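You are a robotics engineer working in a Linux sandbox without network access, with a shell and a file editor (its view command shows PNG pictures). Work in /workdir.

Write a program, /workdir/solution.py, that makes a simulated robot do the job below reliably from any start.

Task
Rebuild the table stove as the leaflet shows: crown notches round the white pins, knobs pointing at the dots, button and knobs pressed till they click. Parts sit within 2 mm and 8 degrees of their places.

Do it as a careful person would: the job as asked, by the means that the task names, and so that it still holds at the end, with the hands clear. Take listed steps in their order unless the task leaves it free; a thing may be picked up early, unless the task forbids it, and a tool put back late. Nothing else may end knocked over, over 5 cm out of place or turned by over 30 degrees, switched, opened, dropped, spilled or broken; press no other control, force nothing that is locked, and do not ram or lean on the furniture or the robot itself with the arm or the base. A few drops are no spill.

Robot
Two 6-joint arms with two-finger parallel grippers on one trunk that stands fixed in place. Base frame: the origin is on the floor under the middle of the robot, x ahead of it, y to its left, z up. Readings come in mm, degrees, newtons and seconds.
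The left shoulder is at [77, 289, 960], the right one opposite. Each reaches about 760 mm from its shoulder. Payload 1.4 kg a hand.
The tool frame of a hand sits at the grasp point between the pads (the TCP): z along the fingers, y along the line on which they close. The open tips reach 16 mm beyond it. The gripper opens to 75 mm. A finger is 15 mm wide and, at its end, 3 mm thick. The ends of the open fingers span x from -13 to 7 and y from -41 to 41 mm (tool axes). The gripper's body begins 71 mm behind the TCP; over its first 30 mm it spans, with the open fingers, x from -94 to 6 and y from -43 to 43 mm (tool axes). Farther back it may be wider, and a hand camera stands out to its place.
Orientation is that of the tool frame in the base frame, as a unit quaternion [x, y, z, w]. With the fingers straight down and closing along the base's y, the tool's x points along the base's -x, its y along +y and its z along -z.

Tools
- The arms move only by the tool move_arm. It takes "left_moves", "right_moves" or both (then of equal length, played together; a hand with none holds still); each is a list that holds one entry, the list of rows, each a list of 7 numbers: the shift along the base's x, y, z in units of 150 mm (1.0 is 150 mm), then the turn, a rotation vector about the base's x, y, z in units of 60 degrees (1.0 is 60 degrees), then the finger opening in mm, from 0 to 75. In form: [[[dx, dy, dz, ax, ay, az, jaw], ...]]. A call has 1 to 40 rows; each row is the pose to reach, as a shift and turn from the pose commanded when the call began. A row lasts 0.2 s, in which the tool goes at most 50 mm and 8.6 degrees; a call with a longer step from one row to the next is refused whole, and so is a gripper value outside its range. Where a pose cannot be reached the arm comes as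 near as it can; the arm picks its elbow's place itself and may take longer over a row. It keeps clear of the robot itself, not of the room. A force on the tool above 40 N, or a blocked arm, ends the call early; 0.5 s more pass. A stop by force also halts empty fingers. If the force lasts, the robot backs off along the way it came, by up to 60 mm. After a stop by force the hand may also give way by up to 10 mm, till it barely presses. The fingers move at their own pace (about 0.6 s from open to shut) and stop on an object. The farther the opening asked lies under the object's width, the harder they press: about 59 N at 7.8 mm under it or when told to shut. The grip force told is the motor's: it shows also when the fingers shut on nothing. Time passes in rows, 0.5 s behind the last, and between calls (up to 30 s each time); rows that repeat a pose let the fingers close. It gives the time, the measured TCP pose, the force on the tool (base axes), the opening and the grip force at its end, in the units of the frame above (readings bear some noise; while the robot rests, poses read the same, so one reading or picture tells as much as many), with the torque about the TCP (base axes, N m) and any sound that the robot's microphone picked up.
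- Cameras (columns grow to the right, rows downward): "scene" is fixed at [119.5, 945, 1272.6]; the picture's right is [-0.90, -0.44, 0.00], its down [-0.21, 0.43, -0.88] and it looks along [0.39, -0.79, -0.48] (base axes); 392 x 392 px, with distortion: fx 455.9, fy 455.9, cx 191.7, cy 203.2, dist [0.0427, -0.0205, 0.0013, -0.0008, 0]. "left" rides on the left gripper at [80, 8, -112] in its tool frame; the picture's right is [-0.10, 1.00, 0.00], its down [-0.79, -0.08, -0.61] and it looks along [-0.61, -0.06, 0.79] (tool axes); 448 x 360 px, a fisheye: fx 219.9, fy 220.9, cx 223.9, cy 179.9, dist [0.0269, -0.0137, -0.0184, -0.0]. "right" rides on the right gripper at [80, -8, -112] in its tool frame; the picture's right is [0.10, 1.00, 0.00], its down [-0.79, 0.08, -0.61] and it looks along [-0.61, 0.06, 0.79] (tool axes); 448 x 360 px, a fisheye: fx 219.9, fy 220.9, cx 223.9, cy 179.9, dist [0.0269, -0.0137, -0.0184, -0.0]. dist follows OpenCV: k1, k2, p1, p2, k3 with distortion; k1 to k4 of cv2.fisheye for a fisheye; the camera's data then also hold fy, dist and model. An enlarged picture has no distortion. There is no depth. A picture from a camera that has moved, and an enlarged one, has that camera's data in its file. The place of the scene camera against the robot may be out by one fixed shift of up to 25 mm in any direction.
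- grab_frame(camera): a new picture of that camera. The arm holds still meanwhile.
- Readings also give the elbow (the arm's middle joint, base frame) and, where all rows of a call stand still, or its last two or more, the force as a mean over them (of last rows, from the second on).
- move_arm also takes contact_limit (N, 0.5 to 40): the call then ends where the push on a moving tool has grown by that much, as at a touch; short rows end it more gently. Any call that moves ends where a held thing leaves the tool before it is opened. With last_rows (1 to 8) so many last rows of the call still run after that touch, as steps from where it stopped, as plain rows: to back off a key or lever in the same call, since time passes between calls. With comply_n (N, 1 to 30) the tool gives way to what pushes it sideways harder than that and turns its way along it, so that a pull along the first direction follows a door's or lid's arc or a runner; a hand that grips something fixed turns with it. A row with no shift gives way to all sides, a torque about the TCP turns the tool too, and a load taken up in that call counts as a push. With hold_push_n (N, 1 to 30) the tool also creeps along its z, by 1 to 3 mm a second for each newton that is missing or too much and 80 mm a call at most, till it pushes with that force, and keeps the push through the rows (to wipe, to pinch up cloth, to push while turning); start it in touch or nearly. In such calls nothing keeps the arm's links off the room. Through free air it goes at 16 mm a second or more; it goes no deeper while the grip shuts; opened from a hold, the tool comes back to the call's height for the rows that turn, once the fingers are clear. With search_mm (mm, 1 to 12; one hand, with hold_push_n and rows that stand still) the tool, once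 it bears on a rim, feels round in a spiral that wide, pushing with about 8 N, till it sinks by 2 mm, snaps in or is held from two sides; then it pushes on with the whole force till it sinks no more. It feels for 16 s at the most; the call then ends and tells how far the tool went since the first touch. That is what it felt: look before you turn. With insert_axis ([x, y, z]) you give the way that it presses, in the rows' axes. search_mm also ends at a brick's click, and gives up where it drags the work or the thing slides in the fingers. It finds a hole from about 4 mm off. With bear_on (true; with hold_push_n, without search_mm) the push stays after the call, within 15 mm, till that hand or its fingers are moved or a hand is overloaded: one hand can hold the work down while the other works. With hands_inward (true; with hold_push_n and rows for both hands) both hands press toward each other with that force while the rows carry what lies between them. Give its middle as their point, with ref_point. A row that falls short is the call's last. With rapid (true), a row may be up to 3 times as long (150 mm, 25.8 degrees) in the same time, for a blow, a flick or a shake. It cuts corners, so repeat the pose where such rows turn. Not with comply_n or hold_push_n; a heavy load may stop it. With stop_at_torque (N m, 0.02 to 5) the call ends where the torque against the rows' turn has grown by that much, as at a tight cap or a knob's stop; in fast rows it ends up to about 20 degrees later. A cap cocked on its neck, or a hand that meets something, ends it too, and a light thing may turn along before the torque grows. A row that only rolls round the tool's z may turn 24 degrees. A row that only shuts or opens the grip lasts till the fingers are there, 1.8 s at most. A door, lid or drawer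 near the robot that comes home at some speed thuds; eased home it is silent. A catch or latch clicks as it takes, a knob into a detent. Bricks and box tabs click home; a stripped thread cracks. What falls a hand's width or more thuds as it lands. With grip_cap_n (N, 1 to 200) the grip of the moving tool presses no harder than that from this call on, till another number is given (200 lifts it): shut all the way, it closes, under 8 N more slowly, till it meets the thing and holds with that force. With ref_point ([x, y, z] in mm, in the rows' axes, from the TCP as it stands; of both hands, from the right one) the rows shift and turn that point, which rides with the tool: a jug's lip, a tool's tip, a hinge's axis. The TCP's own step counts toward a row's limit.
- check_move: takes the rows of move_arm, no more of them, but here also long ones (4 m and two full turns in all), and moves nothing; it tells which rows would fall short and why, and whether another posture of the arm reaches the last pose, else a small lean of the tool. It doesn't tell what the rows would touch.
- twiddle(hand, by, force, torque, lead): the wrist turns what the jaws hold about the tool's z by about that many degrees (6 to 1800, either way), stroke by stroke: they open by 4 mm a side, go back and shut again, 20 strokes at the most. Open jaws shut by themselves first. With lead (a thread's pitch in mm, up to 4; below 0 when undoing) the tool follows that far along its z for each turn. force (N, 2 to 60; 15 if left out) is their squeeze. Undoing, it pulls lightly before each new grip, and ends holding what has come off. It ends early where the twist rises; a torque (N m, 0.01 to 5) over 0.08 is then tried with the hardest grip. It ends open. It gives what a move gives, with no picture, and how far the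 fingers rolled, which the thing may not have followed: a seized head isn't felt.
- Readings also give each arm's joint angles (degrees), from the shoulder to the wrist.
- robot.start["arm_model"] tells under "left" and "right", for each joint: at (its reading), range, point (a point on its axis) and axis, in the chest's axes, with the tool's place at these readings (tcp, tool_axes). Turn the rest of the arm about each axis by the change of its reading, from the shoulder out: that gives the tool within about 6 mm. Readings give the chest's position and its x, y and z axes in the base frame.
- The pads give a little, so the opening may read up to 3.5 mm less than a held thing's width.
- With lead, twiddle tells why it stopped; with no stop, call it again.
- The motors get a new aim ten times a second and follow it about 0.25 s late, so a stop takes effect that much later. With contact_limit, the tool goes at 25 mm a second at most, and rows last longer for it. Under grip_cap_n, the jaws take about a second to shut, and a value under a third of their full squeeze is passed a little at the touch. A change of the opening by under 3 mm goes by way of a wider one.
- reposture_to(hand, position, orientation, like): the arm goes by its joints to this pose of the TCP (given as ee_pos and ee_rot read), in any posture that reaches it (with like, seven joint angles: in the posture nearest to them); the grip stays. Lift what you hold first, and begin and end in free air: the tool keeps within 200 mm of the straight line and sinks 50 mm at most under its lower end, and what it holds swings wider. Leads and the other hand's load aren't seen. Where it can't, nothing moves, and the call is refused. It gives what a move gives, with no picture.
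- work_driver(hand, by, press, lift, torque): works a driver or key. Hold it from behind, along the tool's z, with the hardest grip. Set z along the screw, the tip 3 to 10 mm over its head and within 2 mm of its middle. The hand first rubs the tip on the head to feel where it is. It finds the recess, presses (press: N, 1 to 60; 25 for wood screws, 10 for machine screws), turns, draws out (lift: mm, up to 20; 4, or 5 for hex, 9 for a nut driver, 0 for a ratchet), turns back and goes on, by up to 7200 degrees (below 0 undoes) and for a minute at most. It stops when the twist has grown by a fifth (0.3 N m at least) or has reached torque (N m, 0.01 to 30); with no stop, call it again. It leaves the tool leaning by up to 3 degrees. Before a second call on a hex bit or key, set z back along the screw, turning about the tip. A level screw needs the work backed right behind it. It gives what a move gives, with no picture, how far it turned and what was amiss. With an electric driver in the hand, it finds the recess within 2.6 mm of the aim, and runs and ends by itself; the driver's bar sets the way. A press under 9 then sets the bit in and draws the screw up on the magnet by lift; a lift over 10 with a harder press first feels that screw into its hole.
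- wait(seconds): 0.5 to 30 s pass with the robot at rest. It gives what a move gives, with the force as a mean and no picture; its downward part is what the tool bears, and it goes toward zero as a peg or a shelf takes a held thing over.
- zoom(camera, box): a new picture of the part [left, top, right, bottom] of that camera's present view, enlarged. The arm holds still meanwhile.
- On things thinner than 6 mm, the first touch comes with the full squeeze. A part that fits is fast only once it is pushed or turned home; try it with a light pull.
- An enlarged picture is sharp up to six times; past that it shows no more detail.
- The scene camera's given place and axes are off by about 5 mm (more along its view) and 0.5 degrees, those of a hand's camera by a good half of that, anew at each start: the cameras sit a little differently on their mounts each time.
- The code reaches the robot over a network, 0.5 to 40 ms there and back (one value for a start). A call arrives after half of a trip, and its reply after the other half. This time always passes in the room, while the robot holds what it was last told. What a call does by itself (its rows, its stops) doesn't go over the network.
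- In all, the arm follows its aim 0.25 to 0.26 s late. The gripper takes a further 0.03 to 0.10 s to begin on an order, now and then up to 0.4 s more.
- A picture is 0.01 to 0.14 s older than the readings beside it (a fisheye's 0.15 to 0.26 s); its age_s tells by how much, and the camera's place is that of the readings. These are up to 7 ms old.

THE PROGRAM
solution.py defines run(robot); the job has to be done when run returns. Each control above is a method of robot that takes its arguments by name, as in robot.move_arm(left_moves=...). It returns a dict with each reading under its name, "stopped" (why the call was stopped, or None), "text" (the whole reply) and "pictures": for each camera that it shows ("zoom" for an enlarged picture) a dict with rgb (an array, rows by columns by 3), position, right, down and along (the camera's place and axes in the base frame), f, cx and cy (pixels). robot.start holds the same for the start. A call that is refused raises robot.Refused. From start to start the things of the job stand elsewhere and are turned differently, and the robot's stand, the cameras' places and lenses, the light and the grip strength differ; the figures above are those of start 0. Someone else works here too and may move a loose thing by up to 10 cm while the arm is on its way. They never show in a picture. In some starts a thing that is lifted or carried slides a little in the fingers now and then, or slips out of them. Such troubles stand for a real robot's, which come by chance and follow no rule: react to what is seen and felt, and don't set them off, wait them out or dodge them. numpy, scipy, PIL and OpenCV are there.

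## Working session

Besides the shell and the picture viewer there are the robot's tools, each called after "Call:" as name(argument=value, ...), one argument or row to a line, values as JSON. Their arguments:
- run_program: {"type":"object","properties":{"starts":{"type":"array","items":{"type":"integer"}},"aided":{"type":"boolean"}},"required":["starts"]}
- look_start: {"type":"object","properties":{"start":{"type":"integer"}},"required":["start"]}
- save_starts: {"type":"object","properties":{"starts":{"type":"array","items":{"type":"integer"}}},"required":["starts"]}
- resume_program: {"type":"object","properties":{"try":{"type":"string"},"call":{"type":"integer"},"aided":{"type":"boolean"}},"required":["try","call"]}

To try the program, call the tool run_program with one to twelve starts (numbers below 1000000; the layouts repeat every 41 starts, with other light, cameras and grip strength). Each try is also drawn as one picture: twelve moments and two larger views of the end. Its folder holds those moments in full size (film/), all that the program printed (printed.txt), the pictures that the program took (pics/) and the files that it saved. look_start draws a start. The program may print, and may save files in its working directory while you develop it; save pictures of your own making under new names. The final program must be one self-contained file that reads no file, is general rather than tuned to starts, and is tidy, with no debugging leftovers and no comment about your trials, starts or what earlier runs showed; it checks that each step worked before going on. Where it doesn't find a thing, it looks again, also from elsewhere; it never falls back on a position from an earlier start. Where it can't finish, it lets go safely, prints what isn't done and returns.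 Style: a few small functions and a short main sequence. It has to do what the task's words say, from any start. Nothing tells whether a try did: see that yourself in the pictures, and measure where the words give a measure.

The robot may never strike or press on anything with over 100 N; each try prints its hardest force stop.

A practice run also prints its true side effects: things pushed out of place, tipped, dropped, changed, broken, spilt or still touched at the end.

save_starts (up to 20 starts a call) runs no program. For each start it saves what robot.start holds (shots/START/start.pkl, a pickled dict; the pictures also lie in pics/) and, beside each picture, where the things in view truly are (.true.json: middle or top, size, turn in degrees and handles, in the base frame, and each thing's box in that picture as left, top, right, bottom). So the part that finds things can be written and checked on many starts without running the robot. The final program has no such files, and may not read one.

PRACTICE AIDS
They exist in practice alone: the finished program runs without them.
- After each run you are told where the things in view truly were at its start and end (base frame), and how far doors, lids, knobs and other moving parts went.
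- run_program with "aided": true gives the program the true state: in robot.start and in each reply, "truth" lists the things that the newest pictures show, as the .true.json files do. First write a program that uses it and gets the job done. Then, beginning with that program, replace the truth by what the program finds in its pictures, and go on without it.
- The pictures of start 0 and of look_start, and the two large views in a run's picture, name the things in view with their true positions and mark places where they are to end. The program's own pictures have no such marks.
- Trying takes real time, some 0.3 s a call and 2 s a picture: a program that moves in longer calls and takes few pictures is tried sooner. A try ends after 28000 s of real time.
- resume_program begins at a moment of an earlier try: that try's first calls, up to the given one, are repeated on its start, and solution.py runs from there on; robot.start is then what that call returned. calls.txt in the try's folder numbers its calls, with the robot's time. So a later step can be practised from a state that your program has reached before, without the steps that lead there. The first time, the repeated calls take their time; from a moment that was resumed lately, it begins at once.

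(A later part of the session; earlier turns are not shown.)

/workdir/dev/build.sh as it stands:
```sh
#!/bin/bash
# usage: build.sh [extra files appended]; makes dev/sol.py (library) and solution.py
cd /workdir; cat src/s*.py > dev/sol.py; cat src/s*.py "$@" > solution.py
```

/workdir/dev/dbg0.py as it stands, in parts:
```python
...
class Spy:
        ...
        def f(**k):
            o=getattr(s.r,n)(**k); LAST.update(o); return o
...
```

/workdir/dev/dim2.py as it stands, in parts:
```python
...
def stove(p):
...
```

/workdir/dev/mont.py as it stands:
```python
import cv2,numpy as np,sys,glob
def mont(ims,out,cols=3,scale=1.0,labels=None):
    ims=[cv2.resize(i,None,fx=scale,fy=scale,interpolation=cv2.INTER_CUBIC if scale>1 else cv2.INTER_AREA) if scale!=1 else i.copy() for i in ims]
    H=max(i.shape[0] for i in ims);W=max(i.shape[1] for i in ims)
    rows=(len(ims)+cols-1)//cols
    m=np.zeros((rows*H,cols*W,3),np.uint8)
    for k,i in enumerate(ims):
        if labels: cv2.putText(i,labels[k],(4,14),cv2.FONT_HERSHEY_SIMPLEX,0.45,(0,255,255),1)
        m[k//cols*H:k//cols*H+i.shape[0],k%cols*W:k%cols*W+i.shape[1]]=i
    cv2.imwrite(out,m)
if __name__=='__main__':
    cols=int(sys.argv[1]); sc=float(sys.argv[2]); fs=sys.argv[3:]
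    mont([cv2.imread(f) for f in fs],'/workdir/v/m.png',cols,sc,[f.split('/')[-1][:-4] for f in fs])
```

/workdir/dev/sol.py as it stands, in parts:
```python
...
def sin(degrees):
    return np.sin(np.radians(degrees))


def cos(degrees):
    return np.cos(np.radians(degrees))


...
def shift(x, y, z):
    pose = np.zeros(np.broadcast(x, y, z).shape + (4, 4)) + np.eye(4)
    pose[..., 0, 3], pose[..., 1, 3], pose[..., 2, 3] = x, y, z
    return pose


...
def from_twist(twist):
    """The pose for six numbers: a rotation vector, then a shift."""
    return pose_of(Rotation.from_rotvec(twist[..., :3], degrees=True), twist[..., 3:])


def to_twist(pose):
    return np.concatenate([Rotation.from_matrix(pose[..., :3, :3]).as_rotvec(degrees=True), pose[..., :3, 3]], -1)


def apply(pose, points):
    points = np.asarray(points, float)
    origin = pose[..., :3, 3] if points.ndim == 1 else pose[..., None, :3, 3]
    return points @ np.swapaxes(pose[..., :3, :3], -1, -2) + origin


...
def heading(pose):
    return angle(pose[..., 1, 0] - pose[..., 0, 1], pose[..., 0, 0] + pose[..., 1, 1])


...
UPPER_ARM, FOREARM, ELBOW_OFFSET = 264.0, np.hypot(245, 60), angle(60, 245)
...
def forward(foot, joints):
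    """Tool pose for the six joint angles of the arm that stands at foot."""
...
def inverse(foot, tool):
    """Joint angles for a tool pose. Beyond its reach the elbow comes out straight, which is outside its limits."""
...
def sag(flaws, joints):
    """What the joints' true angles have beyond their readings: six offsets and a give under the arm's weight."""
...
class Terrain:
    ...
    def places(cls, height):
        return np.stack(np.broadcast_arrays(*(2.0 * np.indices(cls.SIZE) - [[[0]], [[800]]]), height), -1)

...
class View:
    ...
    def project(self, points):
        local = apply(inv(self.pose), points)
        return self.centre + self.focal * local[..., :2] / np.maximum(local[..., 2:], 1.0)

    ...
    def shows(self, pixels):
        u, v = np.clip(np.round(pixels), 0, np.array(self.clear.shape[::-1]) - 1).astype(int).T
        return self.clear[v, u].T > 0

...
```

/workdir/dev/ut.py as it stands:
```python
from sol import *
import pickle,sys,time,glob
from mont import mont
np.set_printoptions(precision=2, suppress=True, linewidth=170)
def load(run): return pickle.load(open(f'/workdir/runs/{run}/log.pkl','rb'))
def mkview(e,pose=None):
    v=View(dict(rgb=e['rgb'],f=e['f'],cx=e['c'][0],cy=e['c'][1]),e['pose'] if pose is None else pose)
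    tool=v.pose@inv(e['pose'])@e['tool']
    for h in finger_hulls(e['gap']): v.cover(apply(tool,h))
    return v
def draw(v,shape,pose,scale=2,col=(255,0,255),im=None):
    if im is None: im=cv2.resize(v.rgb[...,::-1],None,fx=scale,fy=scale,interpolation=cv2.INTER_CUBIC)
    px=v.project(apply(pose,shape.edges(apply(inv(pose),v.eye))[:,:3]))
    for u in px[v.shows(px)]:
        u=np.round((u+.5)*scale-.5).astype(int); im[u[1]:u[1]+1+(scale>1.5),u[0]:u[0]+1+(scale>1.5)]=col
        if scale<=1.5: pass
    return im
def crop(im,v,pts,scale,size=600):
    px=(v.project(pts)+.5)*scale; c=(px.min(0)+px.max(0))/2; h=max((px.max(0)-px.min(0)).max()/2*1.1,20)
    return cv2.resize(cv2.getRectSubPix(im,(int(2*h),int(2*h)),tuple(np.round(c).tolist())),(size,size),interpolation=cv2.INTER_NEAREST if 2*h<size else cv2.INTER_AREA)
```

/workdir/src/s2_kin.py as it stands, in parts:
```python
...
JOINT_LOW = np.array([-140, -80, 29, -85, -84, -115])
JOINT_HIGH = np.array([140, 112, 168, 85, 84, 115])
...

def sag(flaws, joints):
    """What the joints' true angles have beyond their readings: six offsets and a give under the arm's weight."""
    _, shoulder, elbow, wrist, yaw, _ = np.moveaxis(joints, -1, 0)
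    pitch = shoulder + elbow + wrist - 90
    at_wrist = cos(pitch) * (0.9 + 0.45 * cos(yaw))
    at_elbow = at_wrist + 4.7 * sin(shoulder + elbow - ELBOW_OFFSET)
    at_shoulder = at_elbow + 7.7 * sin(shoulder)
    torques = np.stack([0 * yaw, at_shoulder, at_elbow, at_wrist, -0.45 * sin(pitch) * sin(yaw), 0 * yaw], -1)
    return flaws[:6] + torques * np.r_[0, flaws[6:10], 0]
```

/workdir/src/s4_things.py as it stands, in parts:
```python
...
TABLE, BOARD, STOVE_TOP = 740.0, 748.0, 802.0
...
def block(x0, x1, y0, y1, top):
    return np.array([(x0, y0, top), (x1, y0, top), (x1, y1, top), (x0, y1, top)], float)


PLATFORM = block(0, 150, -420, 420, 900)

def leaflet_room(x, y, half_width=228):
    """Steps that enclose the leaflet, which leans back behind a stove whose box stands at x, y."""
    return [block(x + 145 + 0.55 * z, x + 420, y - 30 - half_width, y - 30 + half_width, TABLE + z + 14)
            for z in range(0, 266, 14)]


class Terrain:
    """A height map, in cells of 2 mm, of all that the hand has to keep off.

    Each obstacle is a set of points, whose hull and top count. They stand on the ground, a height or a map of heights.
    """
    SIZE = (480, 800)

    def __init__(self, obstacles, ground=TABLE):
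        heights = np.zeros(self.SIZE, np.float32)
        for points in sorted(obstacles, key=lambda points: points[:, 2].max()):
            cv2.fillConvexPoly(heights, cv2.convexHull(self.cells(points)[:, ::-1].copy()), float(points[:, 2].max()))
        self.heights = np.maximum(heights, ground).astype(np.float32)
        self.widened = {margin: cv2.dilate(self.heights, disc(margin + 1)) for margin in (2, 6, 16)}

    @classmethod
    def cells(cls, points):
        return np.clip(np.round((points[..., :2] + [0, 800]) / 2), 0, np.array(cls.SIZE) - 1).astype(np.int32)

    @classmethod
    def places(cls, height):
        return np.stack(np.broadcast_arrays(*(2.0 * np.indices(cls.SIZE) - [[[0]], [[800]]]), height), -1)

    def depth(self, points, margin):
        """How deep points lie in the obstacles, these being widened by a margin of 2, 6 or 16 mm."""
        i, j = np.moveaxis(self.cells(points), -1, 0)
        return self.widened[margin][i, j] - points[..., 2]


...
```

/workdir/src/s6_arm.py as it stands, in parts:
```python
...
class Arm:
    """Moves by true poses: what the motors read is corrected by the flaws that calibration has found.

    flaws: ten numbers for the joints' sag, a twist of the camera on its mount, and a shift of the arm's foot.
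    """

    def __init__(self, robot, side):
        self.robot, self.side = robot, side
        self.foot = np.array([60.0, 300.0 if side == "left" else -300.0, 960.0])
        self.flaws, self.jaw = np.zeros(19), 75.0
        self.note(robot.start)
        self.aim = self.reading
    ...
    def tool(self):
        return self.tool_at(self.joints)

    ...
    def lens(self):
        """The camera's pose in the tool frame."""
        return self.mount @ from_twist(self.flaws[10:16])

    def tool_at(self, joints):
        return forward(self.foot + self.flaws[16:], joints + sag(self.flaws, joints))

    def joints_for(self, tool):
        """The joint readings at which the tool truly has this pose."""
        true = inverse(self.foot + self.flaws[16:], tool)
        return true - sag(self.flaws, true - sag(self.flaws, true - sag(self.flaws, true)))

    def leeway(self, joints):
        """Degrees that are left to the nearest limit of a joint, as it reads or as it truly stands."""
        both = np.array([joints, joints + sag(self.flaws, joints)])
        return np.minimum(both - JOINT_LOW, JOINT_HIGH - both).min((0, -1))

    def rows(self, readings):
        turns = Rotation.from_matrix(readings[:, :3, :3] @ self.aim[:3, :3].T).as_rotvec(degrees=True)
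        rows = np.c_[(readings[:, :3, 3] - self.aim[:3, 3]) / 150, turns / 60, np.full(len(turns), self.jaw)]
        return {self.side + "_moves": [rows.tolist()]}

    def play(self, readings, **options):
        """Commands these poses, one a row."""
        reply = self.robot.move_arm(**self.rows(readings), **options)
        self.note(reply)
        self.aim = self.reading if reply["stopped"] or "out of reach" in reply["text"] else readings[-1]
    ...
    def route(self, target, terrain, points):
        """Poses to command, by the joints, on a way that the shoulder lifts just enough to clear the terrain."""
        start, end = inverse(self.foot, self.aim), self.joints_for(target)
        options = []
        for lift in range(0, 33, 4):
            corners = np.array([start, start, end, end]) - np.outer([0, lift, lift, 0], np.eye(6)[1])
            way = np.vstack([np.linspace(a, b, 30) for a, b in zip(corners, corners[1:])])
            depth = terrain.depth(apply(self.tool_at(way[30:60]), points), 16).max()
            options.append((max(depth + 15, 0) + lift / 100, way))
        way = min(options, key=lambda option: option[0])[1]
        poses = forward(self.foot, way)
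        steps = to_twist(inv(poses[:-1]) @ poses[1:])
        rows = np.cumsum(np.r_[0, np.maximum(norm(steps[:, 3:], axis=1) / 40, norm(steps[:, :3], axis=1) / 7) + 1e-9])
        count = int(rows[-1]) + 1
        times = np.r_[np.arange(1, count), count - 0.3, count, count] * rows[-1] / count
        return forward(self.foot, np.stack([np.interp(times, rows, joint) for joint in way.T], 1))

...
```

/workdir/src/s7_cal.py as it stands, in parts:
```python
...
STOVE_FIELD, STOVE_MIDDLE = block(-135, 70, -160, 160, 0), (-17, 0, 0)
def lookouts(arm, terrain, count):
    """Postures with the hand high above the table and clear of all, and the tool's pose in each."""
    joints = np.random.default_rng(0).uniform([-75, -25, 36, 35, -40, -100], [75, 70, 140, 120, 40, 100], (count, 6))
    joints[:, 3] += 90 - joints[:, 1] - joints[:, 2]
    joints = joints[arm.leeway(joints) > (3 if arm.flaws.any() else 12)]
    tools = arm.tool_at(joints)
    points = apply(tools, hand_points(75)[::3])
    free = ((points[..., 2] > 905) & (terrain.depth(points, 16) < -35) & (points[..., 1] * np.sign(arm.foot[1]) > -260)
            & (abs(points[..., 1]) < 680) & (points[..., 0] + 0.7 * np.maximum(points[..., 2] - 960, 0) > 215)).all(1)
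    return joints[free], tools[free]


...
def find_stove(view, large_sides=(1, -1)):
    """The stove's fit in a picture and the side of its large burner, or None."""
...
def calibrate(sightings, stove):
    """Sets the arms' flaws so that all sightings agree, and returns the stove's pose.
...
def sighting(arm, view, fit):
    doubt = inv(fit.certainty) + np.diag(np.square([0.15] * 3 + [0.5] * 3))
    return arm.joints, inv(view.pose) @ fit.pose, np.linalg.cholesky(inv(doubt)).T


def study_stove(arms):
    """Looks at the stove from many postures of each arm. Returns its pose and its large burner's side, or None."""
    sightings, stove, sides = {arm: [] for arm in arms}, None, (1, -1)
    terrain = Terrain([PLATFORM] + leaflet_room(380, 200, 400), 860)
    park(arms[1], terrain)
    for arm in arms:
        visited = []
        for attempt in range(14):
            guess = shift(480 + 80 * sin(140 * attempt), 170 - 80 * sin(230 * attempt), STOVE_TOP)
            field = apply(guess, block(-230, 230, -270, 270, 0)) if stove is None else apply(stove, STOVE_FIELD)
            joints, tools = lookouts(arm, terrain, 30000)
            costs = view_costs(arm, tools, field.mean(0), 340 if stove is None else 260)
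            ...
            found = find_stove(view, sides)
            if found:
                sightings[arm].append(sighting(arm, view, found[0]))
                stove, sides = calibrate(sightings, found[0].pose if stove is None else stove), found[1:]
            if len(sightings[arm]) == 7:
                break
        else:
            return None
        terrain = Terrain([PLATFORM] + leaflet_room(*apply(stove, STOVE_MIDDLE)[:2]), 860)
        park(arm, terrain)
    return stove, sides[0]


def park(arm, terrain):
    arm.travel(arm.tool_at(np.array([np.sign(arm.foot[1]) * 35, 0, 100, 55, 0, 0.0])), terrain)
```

```bash
cd /workdir/dev; cat > t9.py <<'E'
from ut import *
L=load('014_start26'); S=shift(502,130,802); foot=np.array([60,-300,960.])
L=[e for e in L if 'stove' in e]
R=np.array([e['reading'] for e in L]); C=np.array([S@inv(e['stove'][0]) for e in L]); mount=L[0]['mount']
T=C@inv(mount@from_twist(np.array([0,0,0,1,-.5,-1.5])))
q=inverse(foot,R); qt=inverse(foot,T)
if __name__=='__main__':
    np.set_printoptions(precision=1)
    W=lambda T:apply(T,[-44,0,-166.2])
    print(np.c_[q,qt-q,(T-R)[:,:3,3],W(T)-W(R),(qt-q)[:,1:4].sum(1)])
    print([ (np.array(e['elbow'])-(foot+[ (20+264*sin(j[1]))*cos(j[0]),(20+264*sin(j[1]))*sin(j[0]),264*cos(j[1])])).round(1) for e,j in zip(L,q)][:8])
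E
python3 t9.py
```

```text
[[ 25.7  -5.8 131.8   9.   27.   76.9  -4.6   8.3  -5.9   9.9   4.5  -5.6   8.2 -18.1 -28.7  29.1 -12.6 -18.3  12.2]
 [ 23.5   6.7 101.6  28.6  28.2  92.3  -3.2   7.7  -7.4  11.8   3.6  -4.7   7.3 -14.8 -28.6  28.1 -10.3 -17.   12. ]
 [ 26.6  23.3  74.4  42.5  32.4  48.5  -3.1   8.4 -10.8  14.5   3.2  -4.7   6.1 -20.7 -22.   28.1 -13.  -16.1  12.1]
 [ 26.2  36.2  61.1  37.1  30.5  97.1  -2.4   9.6 -14.8  17.    2.6  -4.3   6.4 -16.7 -30.   24.9 -10.7 -16.3  11.8]
 [ 28.9  40.3  51.7  49.6  18.2 -33.   -2.8  11.2 -17.5  17.7   3.1  -4.   -1.8 -24.1 -28.1  25.6 -14.1 -18.1  11.4]
 [ 23.4  53.3  44.1  48.2  30.4  94.2  -2.   16.7 -30.4  25.5   2.1  -4.1  -5.7 -19.4 -26.3  15.7 -13.2 -16.8  11.9]
 [ 27.8  52.8  38.3  61.3  30.   54.3  -2.5   9.  -14.   16.6   1.9  -4.2  -9.6 -28.  -21.9  12.4 -18.8 -19.4  11.6]
 [ 24.6 -14.8 130.   37.7  24.7  65.9  -5.    8.8  -6.1   8.9   3.6  -6.7   6.8 -16.2 -11.9  29.6 -10.9  -9.9  11.6]
 [ 26.8  21.3 100.2  43.   32.9  74.5  -3.7   8.  -10.   14.8   2.1  -5.8   6.9 -21.1  -7.6  28.1 -14.2  -9.7  12.8]
 [ 25.8  30.7  74.2  53.7  23.   84.5  -2.6   9.  -12.5  15.2   2.1  -4.5   0.9 -18.3 -15.7  25.8 -10.5 -12.2  11.6]
 [ 24.3  39.1  59.8  68.2  33.1  49.4  -2.6  11.4 -17.5  18.2   1.8  -4.6   2.5 -19.   -6.8  24.8 -12.3 -12.2  12.1]
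 [ 25.3  43.6  51.   68.5  16.3  28.8  -2.7  11.8 -19.   18.2   1.9  -4.   -5.3 -23.5 -10.5  22.1 -14.5 -13.3  11. ]
 [ 27.1  48.3  47.4  65.9  34.7  63.7  -2.7  15.3 -26.3  23.4   1.8  -4.6   0.2 -23.6 -13.   21.3 -15.7 -14.6  12.4]
 [ 25.1  52.9  39.8  66.6  26.8  28.7  -2.4  13.5 -22.6  19.8   1.5  -4.3  -7.6 -25.9 -18.   15.4 -16.9 -18.9  10.8]
 [ 59.2  -6.4 111.4  35.1  -9.5 -90.6  -6.5   3.6  -1.3   7.6   5.8  -7.1  13.7 -28.4 -35.1  30.6 -13.8 -16.5  10. ]
 [ 53.2  35.2  60.3  42.8   2.1  33.2  -4.2   6.   -7.5  12.5   4.3  -5.2  10.4 -35.5 -31.1  32.6 -14.6 -19.   11. ]
 [ 54.8  39.1  41.4  64.5  -7.1 -19.1  -4.3   8.1 -11.6  14.1   4.1  -5.3  11.3 -35.6 -27.7  33.2 -14.3 -18.4  10.6]
 [ 60.9   7.5 112.3  52.6 -28.8 -99.6  -6.6   3.1  -1.2   5.4   2.5  -8.7  15.1 -33.3 -18.2  31.  -17.1 -10.5   7.2]
 [ 57.7  35.2  64.2  68.8  -5.4 -83.1  -4.1   5.2  -6.5  11.7   2.   -5.7   9.  -35.1 -15.1  28.9 -13.6 -10.8  10.5]
 [ 62.4  51.3  41.6  68.8  -9.3 -85.9  -4.4   6.8 -10.1  13.7   3.   -5.8  15.2 -39.2 -23.   34.  -17.5 -14.3  10.4]]
[array([ 2. , -0.4,  2.8]), array([-0.3,  1.7, -0. ]), array([-0.7, -1. ,  3. ]), array([ 0.5, -0.1, -2.7]), array([ 2. ,  1.7, -3.1]), array([-0.2, -0. ,  1.4]), array([1.7, 0.9, 1.2]), array([ 0.6, -1.1,  0.4])]
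```

```bash
cd /workdir/dev; cat > t10.py <<'E'
from ut import *
S=shift(502,130,802); foot=np.array([60,-300,960.])
L=[e for r in ('014_start26','011_start26') for e in load(r) if 'stove' in e and e['kind']=='look' and e['side']=='right']
del L[17]; del L[7]
R=np.array([e['reading'] for e in L]); P=np.array([e['stove'][0] for e in L]); mount=L[0]['mount']; q=inverse(foot,R)
def jac(q):
    T=forward(foot,q); cols=[]
    for k in range(6):
        T2=forward(foot,q+np.eye(6)[k]*.01)
        cols.append(np.c_[(T2-T)[:,:3,3]/1000,Rotation.from_matrix(T2[:,:3,:3]@T[:,:3,:3].transpose(0,2,1)).as_rotvec()]/np.radians(.01))
    return np.stack(cols,2)
def dls(q,e,lam):
    J=jac(q); return np.degrees(np.einsum('nji,nj->ni',J,np.linalg.solve(J@J.transpose(0,2,1)+lam**2*np.eye(6),np.broadcast_to(e,(len(q),6))[...,None])[...,0]))
def model(name,x):
    fl=x; c=np.r_[x[16:19]/1000,0,0,0]; lam=x[19]/100; q1=q+sag(fl,q)
    if name=='shift': return forward(foot+x[16:19],q1)
    if name=='read': return forward(foot,q1+dls(q,c,lam))
    if name=='off': return forward(foot,q1+dls(q1,c,lam))
    if name=='pre': q2=q+dls(q,c,lam); return forward(foot,q2+sag(fl,q2))
    if name=='true':
        qt=q1
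        for _ in range(12): qt=.5*qt+.5*(q1+dls(qt,c,lam))
        return forward(foot,qt)
    if name.startswith('it'):
        qt=q1; goal=shift(*x[16:19])@forward(foot,q1)
        for _ in range(int(name[2:])):
            T=forward(foot,qt); qt=qt+dls(qt,np.c_[(goal-T)[:,:3,3]/1000,Rotation.from_matrix(goal[:,:3,:3]@T[:,:3,:3].transpose(0,2,1)).as_rotvec()],lam)
        return forward(foot,qt)
    if name=='sat':
        T=forward(foot+x[16:19],q1); sw=q1[:,0]; el=q1[:,1]+(q1[:,2]-ELBOW_OFFSET)/2
        u=np.c_[sin(el)*cos(sw),sin(el)*sin(sw),cos(el)]; s=sin((q1[:,2]-ELBOW_OFFSET))*.25
        T[:,:3,3]-=u*((u@x[16:19])*lam**2/(s**2+lam**2))[:,None]; return T
for name in ('shift','sat','read','off','pre','true','it2','it3'):
    def mis(x,show=False):
        tw=to_twist(inv(model(name,x)@mount@from_twist(x[10:16])@P)@S)
        if show: print(name,'rms',tw.std(0),abs(tw).max(0),'\n  ',x)
        return np.r_[(tw/[.25,.25,.15,.6,.6,.6]).ravel(),x[:19]/np.r_[[8]*6,1,1,10,10,[.4]*3,[3]*3,40,40,40]]
    r=least_squares(mis,np.r_[0,0,0,10,np.zeros(12),30,0,0,5],loss='soft_l1',f_scale=2); mis(r.x,True)
E
python3 t10.py
```

```text
shift rms [0.25 0.36 0.16 2.82 1.91 1.77] [0.51 1.1  0.27 9.25 5.16 5.05] 
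   [-0.42  1.24 -2.44 11.01  2.26 -1.9   0.02  0.09  0.35  1.6  -0.16 -0.01 -0.03  0.4  -2.08 -0.47 31.39 -8.16 -7.89  5.  ]
sat rms [0.28 0.39 0.15 1.72 1.31 1.29] [0.72 1.45 0.27 4.6  3.39 3.47] 
   [-0.43  1.12 -1.86  9.9   2.5  -1.8  -0.    0.22  0.43  2.81 -0.09 -0.02 -0.08  1.17 -1.49 -0.25 36.09 -5.99 -1.95 10.04]
read rms [0.21 0.37 0.17 1.67 0.99 1.  ] [0.87 1.32 0.33 6.25 2.03 2.18] 
   [-0.44  0.27  0.41  9.68  1.97 -2.06  0.02 -0.02  0.64  2.01 -0.07 -0.04 -0.12  1.68 -0.96 -1.1  37.54 -3.85 -3.33  0.  ]
off rms [0.29 0.41 0.15 1.61 1.05 1.07] [0.84 1.5  0.34 5.77 2.09 3.15] 
   [-0.6   1.08 -0.91  9.48  2.64 -1.94 -0.    0.12  0.67  3.11 -0.08 -0.07 -0.14  1.72 -2.2   0.43 34.09 -5.1  -0.35 -0.  ]
pre rms [0.22 0.37 0.17 1.67 1.01 0.98] [0.87 1.26 0.34 6.23 2.03 2.12] 
   [-0.4   0.74  0.23  9.56  1.96 -2.02 -0.   -0.02  0.67  1.92 -0.08 -0.05 -0.12  1.68 -1.24 -0.91 36.97 -4.83 -1.97 -0.  ]
true rms [0.28 0.37 0.15 1.66 1.13 0.87] [0.63 1.22 0.33 5.89 2.12 2.04] 
   [-0.31  0.16 -0.82 10.26  2.37 -1.73  0.02  0.14  0.1   1.99 -0.09 -0.07 -0.11  1.3   0.41 -2.52 38.24 -6.89 -9.57  3.5 ]
it2 rms [0.26 0.38 0.15 1.58 1.17 0.98] [0.63 1.42 0.29 5.59 2.43 2.69] 
   [-0.4   0.45 -1.1   9.97  2.47 -1.81  0.02  0.18  0.31  2.62 -0.1  -0.04 -0.09  1.17 -1.07 -1.   36.14 -6.07 -4.7   3.7 ]
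it3 rms [0.26 0.38 0.15 1.6  1.17 0.98] [0.64 1.39 0.3  5.68 2.44 2.65] 
   [-0.41  0.42 -1.2   9.98  2.47 -1.82  0.02  0.2   0.27  2.56 -0.09 -0.05 -0.1   1.19 -0.99 -1.03 35.98 -6.06 -4.99  5.31]
```

```bash
cd /workdir/dev; sed -i "s/^for name in .*/for name in sys.argv[1:]:/; s/if show: print(name,'rms'/if show: print(np.c_[q,tw].round(1)); print(name,'rms'/" t10.py; python3 t10.py read
```

```text
[[ 25.7  -5.8 131.8   9.   27.   76.9   0.1  -0.4   0.2   0.6  -0.3   0. ]
 [ 23.5   6.7 101.6  28.6  28.2  92.3  -0.   -0.2   0.3  -2.1   1.4   0.3]
 [ 26.6  23.3  74.4  42.5  32.4  48.5  -0.   -0.2   0.1   0.1  -0.9   1.1]
 [ 26.2  36.2  61.1  37.1  30.5  97.1  -0.4  -0.6   0.2  -1.1  -0.2   1.4]
 [ 28.9  40.3  51.7  49.6  18.2 -33.   -0.1   0.   -0.1   0.3   0.3   1.4]
 [ 23.4  53.3  44.1  48.2  30.4  94.2  -0.5  -0.2   0.2  -3.    0.9   1.3]
 [ 27.8  52.8  38.3  61.3  30.   54.3  -0.3  -0.4  -0.2  -0.3  -1.2  -0. ]
 [ 26.8  21.3 100.2  43.   32.9  74.5  -0.2   0.1  -0.1   1.6  -2.    0.3]
 [ 25.8  30.7  74.2  53.7  23.   84.5  -0.3  -0.2   0.1  -0.7   1.3   0.3]
 [ 24.3  39.1  59.8  68.2  33.1  49.4  -0.1   0.1  -0.    0.2   0.8   0. ]
 [ 25.3  43.6  51.   68.5  16.3  28.8  -0.2  -0.2  -0.3   2.1  -1.1   0.6]
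 [ 27.1  48.3  47.4  65.9  34.7  63.7  -0.4   0.1  -0.1  -0.1  -1.2  -0.4]
 [ 25.1  52.9  39.8  66.6  26.8  28.7  -0.3  -1.1  -0.    6.3  -0.3  -1.8]
 [ 59.2  -6.4 111.4  35.1  -9.5 -90.6  -0.4  -0.3   0.1  -1.2   0.9  -0.8]
 [ 53.2  35.2  60.3  42.8   2.1  33.2  -0.1  -0.2   0.3  -0.2   0.6  -1.3]
 [ 54.8  39.1  41.4  64.5  -7.1 -19.1  -0.3   0.   -0.1   0.5   0.   -1.6]
 [ 57.7  35.2  64.2  68.8  -5.4 -83.1  -0.9  -0.6  -0.1  -0.8   0.    0.4]
 [ 62.4  51.3  41.6  68.8  -9.3 -85.9  -0.6  -0.1  -0.2   0.6  -1.7  -1. ]
 [ 65.3  57.   44.3  49.6 -36.9 -62.2  -0.3  -1.3   0.1  -0.8   0.8  -1. ]
 [ 42.5  14.8 106.2  11.9   0.1  91.7  -0.1  -0.8   0.1   0.8   0.4  -0.1]
 [ 40.8  43.1  51.9  57.4  -2.   46.1   0.   -0.5   0.1   0.6   1.5  -0.6]
 [ 65.6   9.7 103.7  31.  -21.2 -85.1  -0.4  -0.4  -0.2   0.7  -1.4  -2.2]
 [ 21.1  42.1  68.2  33.7  38.5  95.6  -0.3  -0.4   0.3  -2.    0.9   1.4]
 [ 32.3  38.   63.   52.9  27.2 -92.8  -0.4   0.3  -0.1   0.3  -0.4   0.3]
 [ 37.6  14.3 112.5  -1.1  17.5 -51.3  -0.1   0.    0.1   0.2  -0.5   0.5]]
read rms [0.21 0.37 0.17 1.67 0.99 1.  ] [0.87 1.32 0.33 6.25 2.03 2.18] 
   [-0.44  0.27  0.41  9.68  1.97 -2.06  0.02 -0.02  0.64  2.01 -0.07 -0.04 -0.12  1.68 -0.96 -1.1  37.54 -3.85 -3.33  0.  ]
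```

```bash
cd /workdir && python3 - <<'E'
s=open('src/s2_kin.py').read()
s=s.replace('''def sag(flaws, joints):
    """What the joints' true angles have beyond their readings: six offsets and a give under the arm's weight."""''','''def nudge(joints, way):
    """The change of the joints that shifts the tool by a short way, to first order."""
    return (inverse(-0.001 * way, forward(np.zeros(3), joints)) - joints) / 0.001


def sag(flaws, joints):
    """Errors of the joint readings: six offsets, and a give under the arm's weight."""''')
open('src/s2_kin.py','w').write(s)
s=open('src/s6_arm.py').read()
a=s.index('    def tool_at'); b=s.index('    def rows')
s=s[:a]+'''    def tool_at(self, joints):
        return forward(self.foot, joints + sag(self.flaws, joints) + nudge(joints, self.flaws[16:]))

    def joints_near(self, tool):
        joints = inverse(self.foot + self.flaws[16:], tool)
        return joints - sag(self.flaws, joints - sag(self.flaws, joints))

    def joints_for(self, tool):
        """The joint readings at which the tool truly has this pose."""
        joints = wanted = self.joints_near(tool)
        for _ in range(5):
            joints = joints + wanted - self.joints_near(self.tool_at(np.maximum(joints, JOINT_LOW - 4)))
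        return joints

    def leeway(self, tool):
        """Degrees that are left to the nearest limit of a joint, as it reads or as it truly stands."""
        read, true = self.joints_near(tool), inverse(self.foot, tool)
        steady = 0.33 * (read[..., 2] - ELBOW_OFFSET) - abs(true - read - sag(self.flaws, read))[..., 2]
        both = np.array([read, true])
        return np.minimum(np.minimum(both - JOINT_LOW, JOINT_HIGH - both).min((0, -1)), 2 * steady)

'''+s[b:]
s=s.replace("and a shift of the arm's foot.","and a shift of the tool.")
s=s.replace("count - 0.3, count, count]","count - 0.3, count, count, count]")
open('src/s6_arm.py','w').write(s)
s=open('src/s4_things.py').read()
a=s.index('PLATFORM = '); b=s.index('class Terrain')
s=s[:a]+'''ROBOT_BASE = [block(0, 150, -420, 420, 900), block(0, 120, 245, 355, 1020), block(0, 120, -355, -245, 1020)]


def surroundings(x, y, doubt=0):
    """What stands round a stove whose box is at x, y: the robot's base, the leaflet that leans back, and the walls."""
    leaflet = [block(x + 145 + 0.55 * z, x + 420, y - 258 - doubt, y + 198 + doubt, TABLE + z + 14) for z in range(0, 266, 14)]
    return ROBOT_BASE + leaflet + [block(0, 960, -800, y - 730 + doubt / 2, 2000), block(x + 420, 960, -800, 800, 2000)]


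'''+s[b:]
open('src/s4_things.py','w').write(s)
s=open('src/s7_cal.py').read()
s=s.replace('''[-75, -25, 36, 35, -40, -100], [75, 70, 140, 120, 40, 100]''','''[-75, -25, 40, 35, -40, -100], [75, 70, 140, 120, 40, 100]''')
s=s.replace('''    joints = joints[arm.leeway(joints) > (3 if arm.flaws.any() else 12)]
    tools = arm.tool_at(joints)
''','''    joints = joints[abs(joints[:, 3]) < 82]
    tools = arm.tool_at(joints)
''')
s=s.replace('''    return joints[free], tools[free]''','''    joints, tools = joints[free], tools[free]
    free = arm.leeway(tools) > (5 if arm.flaws.any() else 25)
    return joints[free], tools[free]''')
s=s.replace("Terrain([PLATFORM] + leaflet_room(380, 200, 400), 860)","Terrain(surroundings(380, 200, 150), 860)")
s=s.replace("Terrain([PLATFORM] + leaflet_room(*apply(stove, STOVE_MIDDLE)[:2]), 860)","Terrain(surroundings(*apply(stove, STOVE_MIDDLE)[:2]), 860)")
s=s.replace("* 35, 0, 100, 55, 0, 0.0]","* 10, -35, 115, 60, 0, 0.0]")
open('src/s7_cal.py','w').write(s)
E
dev/build.sh; cd dev; cat > t11.py <<'E'
from ut import *
class R: pass
def fake_arms(run):
    r=R(); r.start=pickle.load(open(f'/workdir/shots/{run.split("start")[1]}/start.pkl','rb')); return [Arm(r,'left'),Arm(r,'right')]
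if __name__=='__main__':
  for run in sys.argv[1:]:
    L=load(run); arms=fake_arms(run); sg={a:[] for a in arms}; ci=[i for i,e in enumerate(L) if e['kind']=='cal'][0]
    for e in L[:ci]:
        a=arms[e['side']=='right']; v=mkview(e); f=find_stove(v)
        if f: a.reading=e['reading']; sg[a].append(sighting(a,v,f[0]))
    t=time.time(); S=calibrate(sg,L[ci]['stove']); print(run,apply(S,STOVE_MIDDLE),heading(S),time.time()-t)
    for a in arms:
        q,P,W=map(np.array,zip(*sg[a])); tw=to_twist(inv(a.tool_at(q)@a.lens@P)@S); print(np.sqrt((tw**2).mean(0)),a.flaws)
    L[ci].update(stove=S,flaws=[a.flaws for a in arms])
    for e in L:
        if e['kind']=='look':
            a=arms[e['side']=='right']; a.reading=e['reading']; e.update(tool=a.tool,pose=a.tool@a.lens,flaws=a.flaws)
    pickle.dump(L,open(f'/workdir/runs/{run}/log.pkl','wb'))
E
python3 t11.py 012_start1 012_start27 012_start26 012_start14
```

```text
012_start1 [436.63 185.77 802.17] 1.769541659859969 3.991884708404541
[0.26 0.19 0.14 0.62 0.61 0.38] [ 1.18 -0.99  2.14  2.23 -1.57  4.04  0.05 -0.35  0.53 -0.91 -0.28 -0.15  0.07 -2.34 -0.36  2.6  10.09 -2.05 -6.05]
[0.1  0.19 0.05 0.57 0.55 0.58] [-0.55 -0.18 -0.32 -1.53  2.33 -0.67  0.03  0.23  0.28  1.56 -0.17  0.47  0.15  3.37  0.84  0.19 -4.43 -1.59  3.17]
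012_start27 [429.04 184.76 802.02] 2.016323457062862 7.297898292541504
[0.17 0.33 0.22 0.31 0.62 0.44] [ 1.08 -0.86  3.15  1.43 -0.43  0.26  0.01 -0.3   0.07 -1.35 -0.06  0.2   0.06  2.03  4.2   0.27 10.95 -2.63 -0.49]
[0.13 0.22 0.17 0.45 0.57 0.92] [-0.13  1.25 -1.68  0.12  0.65 -2.03 -0.04  0.33 -0.47  0.38  0.01 -0.34 -0.12 -3.3  -2.14  0.21 -0.83 -1.89  4.14]
012_start26 [483.17 128.17 801.91] -0.7217168400460386 7.915272235870361
[0.18 0.34 0.14 0.57 0.5  0.84] [-0.55 -0.11 -1.15  2.01  0.5   2.62 -0.    0.15  0.26 -0.54 -0.3   0.26  0.13  1.96 -1.03 -3.75  3.86  0.44 -3.83]
[0.12 0.43 0.11 0.77 0.61 0.61] [-0.91  0.59 -2.    9.77  2.06 -1.87  0.    0.56 -0.61  1.2   0.12 -0.06 -0.15  1.2   0.4  -1.3  31.39 -2.2  -1.02]
012_start14 [447.79 188.23 802.17] -1.4511904380812708 4.831204175949097
[0.27 0.29 0.12 0.52 0.29 0.53] [ 0.85 -0.64  1.93 -1.03 -1.37  2.06  0.03 -0.36  0.57 -0.41 -0.08  0.16  0.08  1.42  1.19 -2.54 -0.58 -1.07 -2.25]
[0.14 0.21 0.14 1.43 0.67 0.58] [ 0.28 -0.95  0.57 -0.95 -2.1  -1.12  0.06 -0.02  0.14  0.7   0.16  0.24  0.17 -0.02 -1.47 -1.97 -3.12  5.51 -1.81]
```

```bash
cd /workdir/dev; python3 - <<'E'
from ut import *
def pick(run,names):
    return [e for e in load(run) if e['kind']=='look' and e['tag'] and e['tag'][0]=='close' and any(n in e['tag'][1] for n in names)]
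es=pick('012_start1',['button','large burner crown','large stove cap'])+pick('012_start27',['knob','small flame'])
mont([cv2.convertScaleAbs(255*(e['rgb'][...,::-1]/255.)**.7) for e in es],'/workdir/v/m.png',4,.8,[e['tag'][1]+str(e['tag'][5]) for e in es])
E
```

```text
(no output)
```

View /workdir/v/m.png

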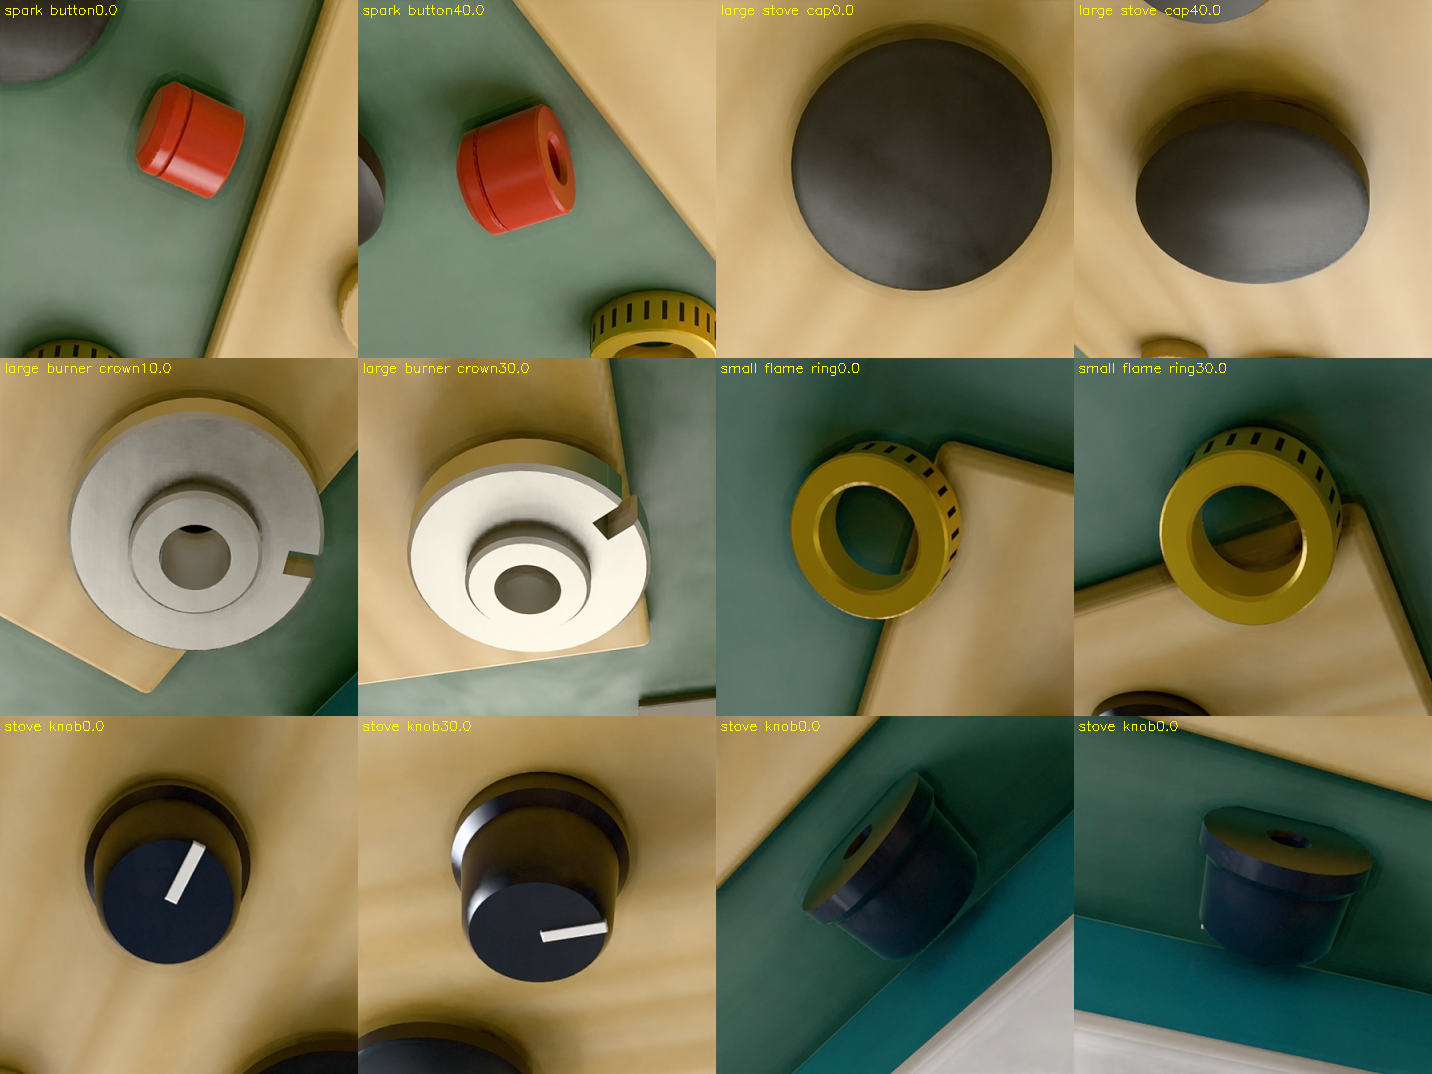

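```bash
cd /workdir/dev; cat > t12.py <<'E'
from ut import *
def mosaic(L,z=750):
    P=Terrain.places(z)[60:430,120:790]; out=np.zeros(P.shape[:2]+(3,),np.uint8); best=np.zeros(P.shape[:2]); n=0
    for e in L:
        if e['kind']=='look' and e['tag'] and e['tag'][0]=='tile':
            v=mkview(e); px=v.project(P.reshape(-1,3)); ok=(v.shows(px)&(px>3).all(1)&(px<444).all(1)).reshape(P.shape[:2]); n+=1
            im=cv2.remap(v.rgb,px.reshape(P.shape[:2]+(2,)).astype(np.float32),None,cv2.INTER_LINEAR)
            q=ok*(v.eye[2]-z)/norm(P-v.eye,axis=2)**2; out[q>best]=im[q>best]; best=np.maximum(best,q)
    print(n); return out[::-1,::-1,::-1]
mont([mosaic(load(r)) for r in sys.argv[1:]],'/workdir/v/m.png',2,1)
E
python3 t12.py 012_start1 012_start27 012_start26 012_start14
```

```text
15
15
15
13
```

View /workdir/v/m.png

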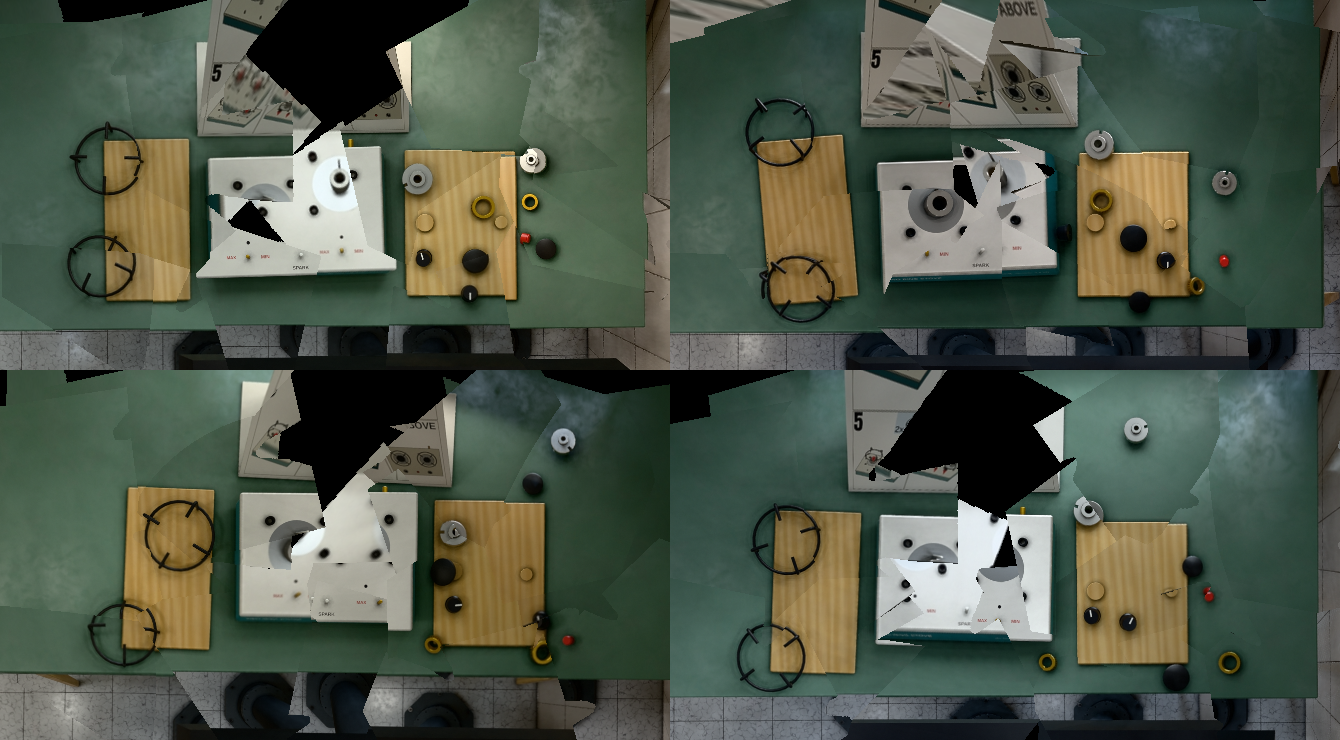

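```bash
cd /workdir/dev; python3 - <<'E'
from ut import *
def pick(run,names):
    return [e for e in load(run) if e['kind']=='look' and e['tag'] and any(n in str(e['tag'][:2]) for n in names)]
es=pick('012_start1',['support'])[:4]+pick('012_start14',['support'])[2:]+pick('012_start1',['fingers'])[:2]+pick('012_start14',['fingers'])[2:3]
mont([cv2.convertScaleAbs(255*(e['rgb'][...,::-1]/255.)**.6) for e in es],'/workdir/v/m.png',3,1)
E
```

```text
(no output)
```

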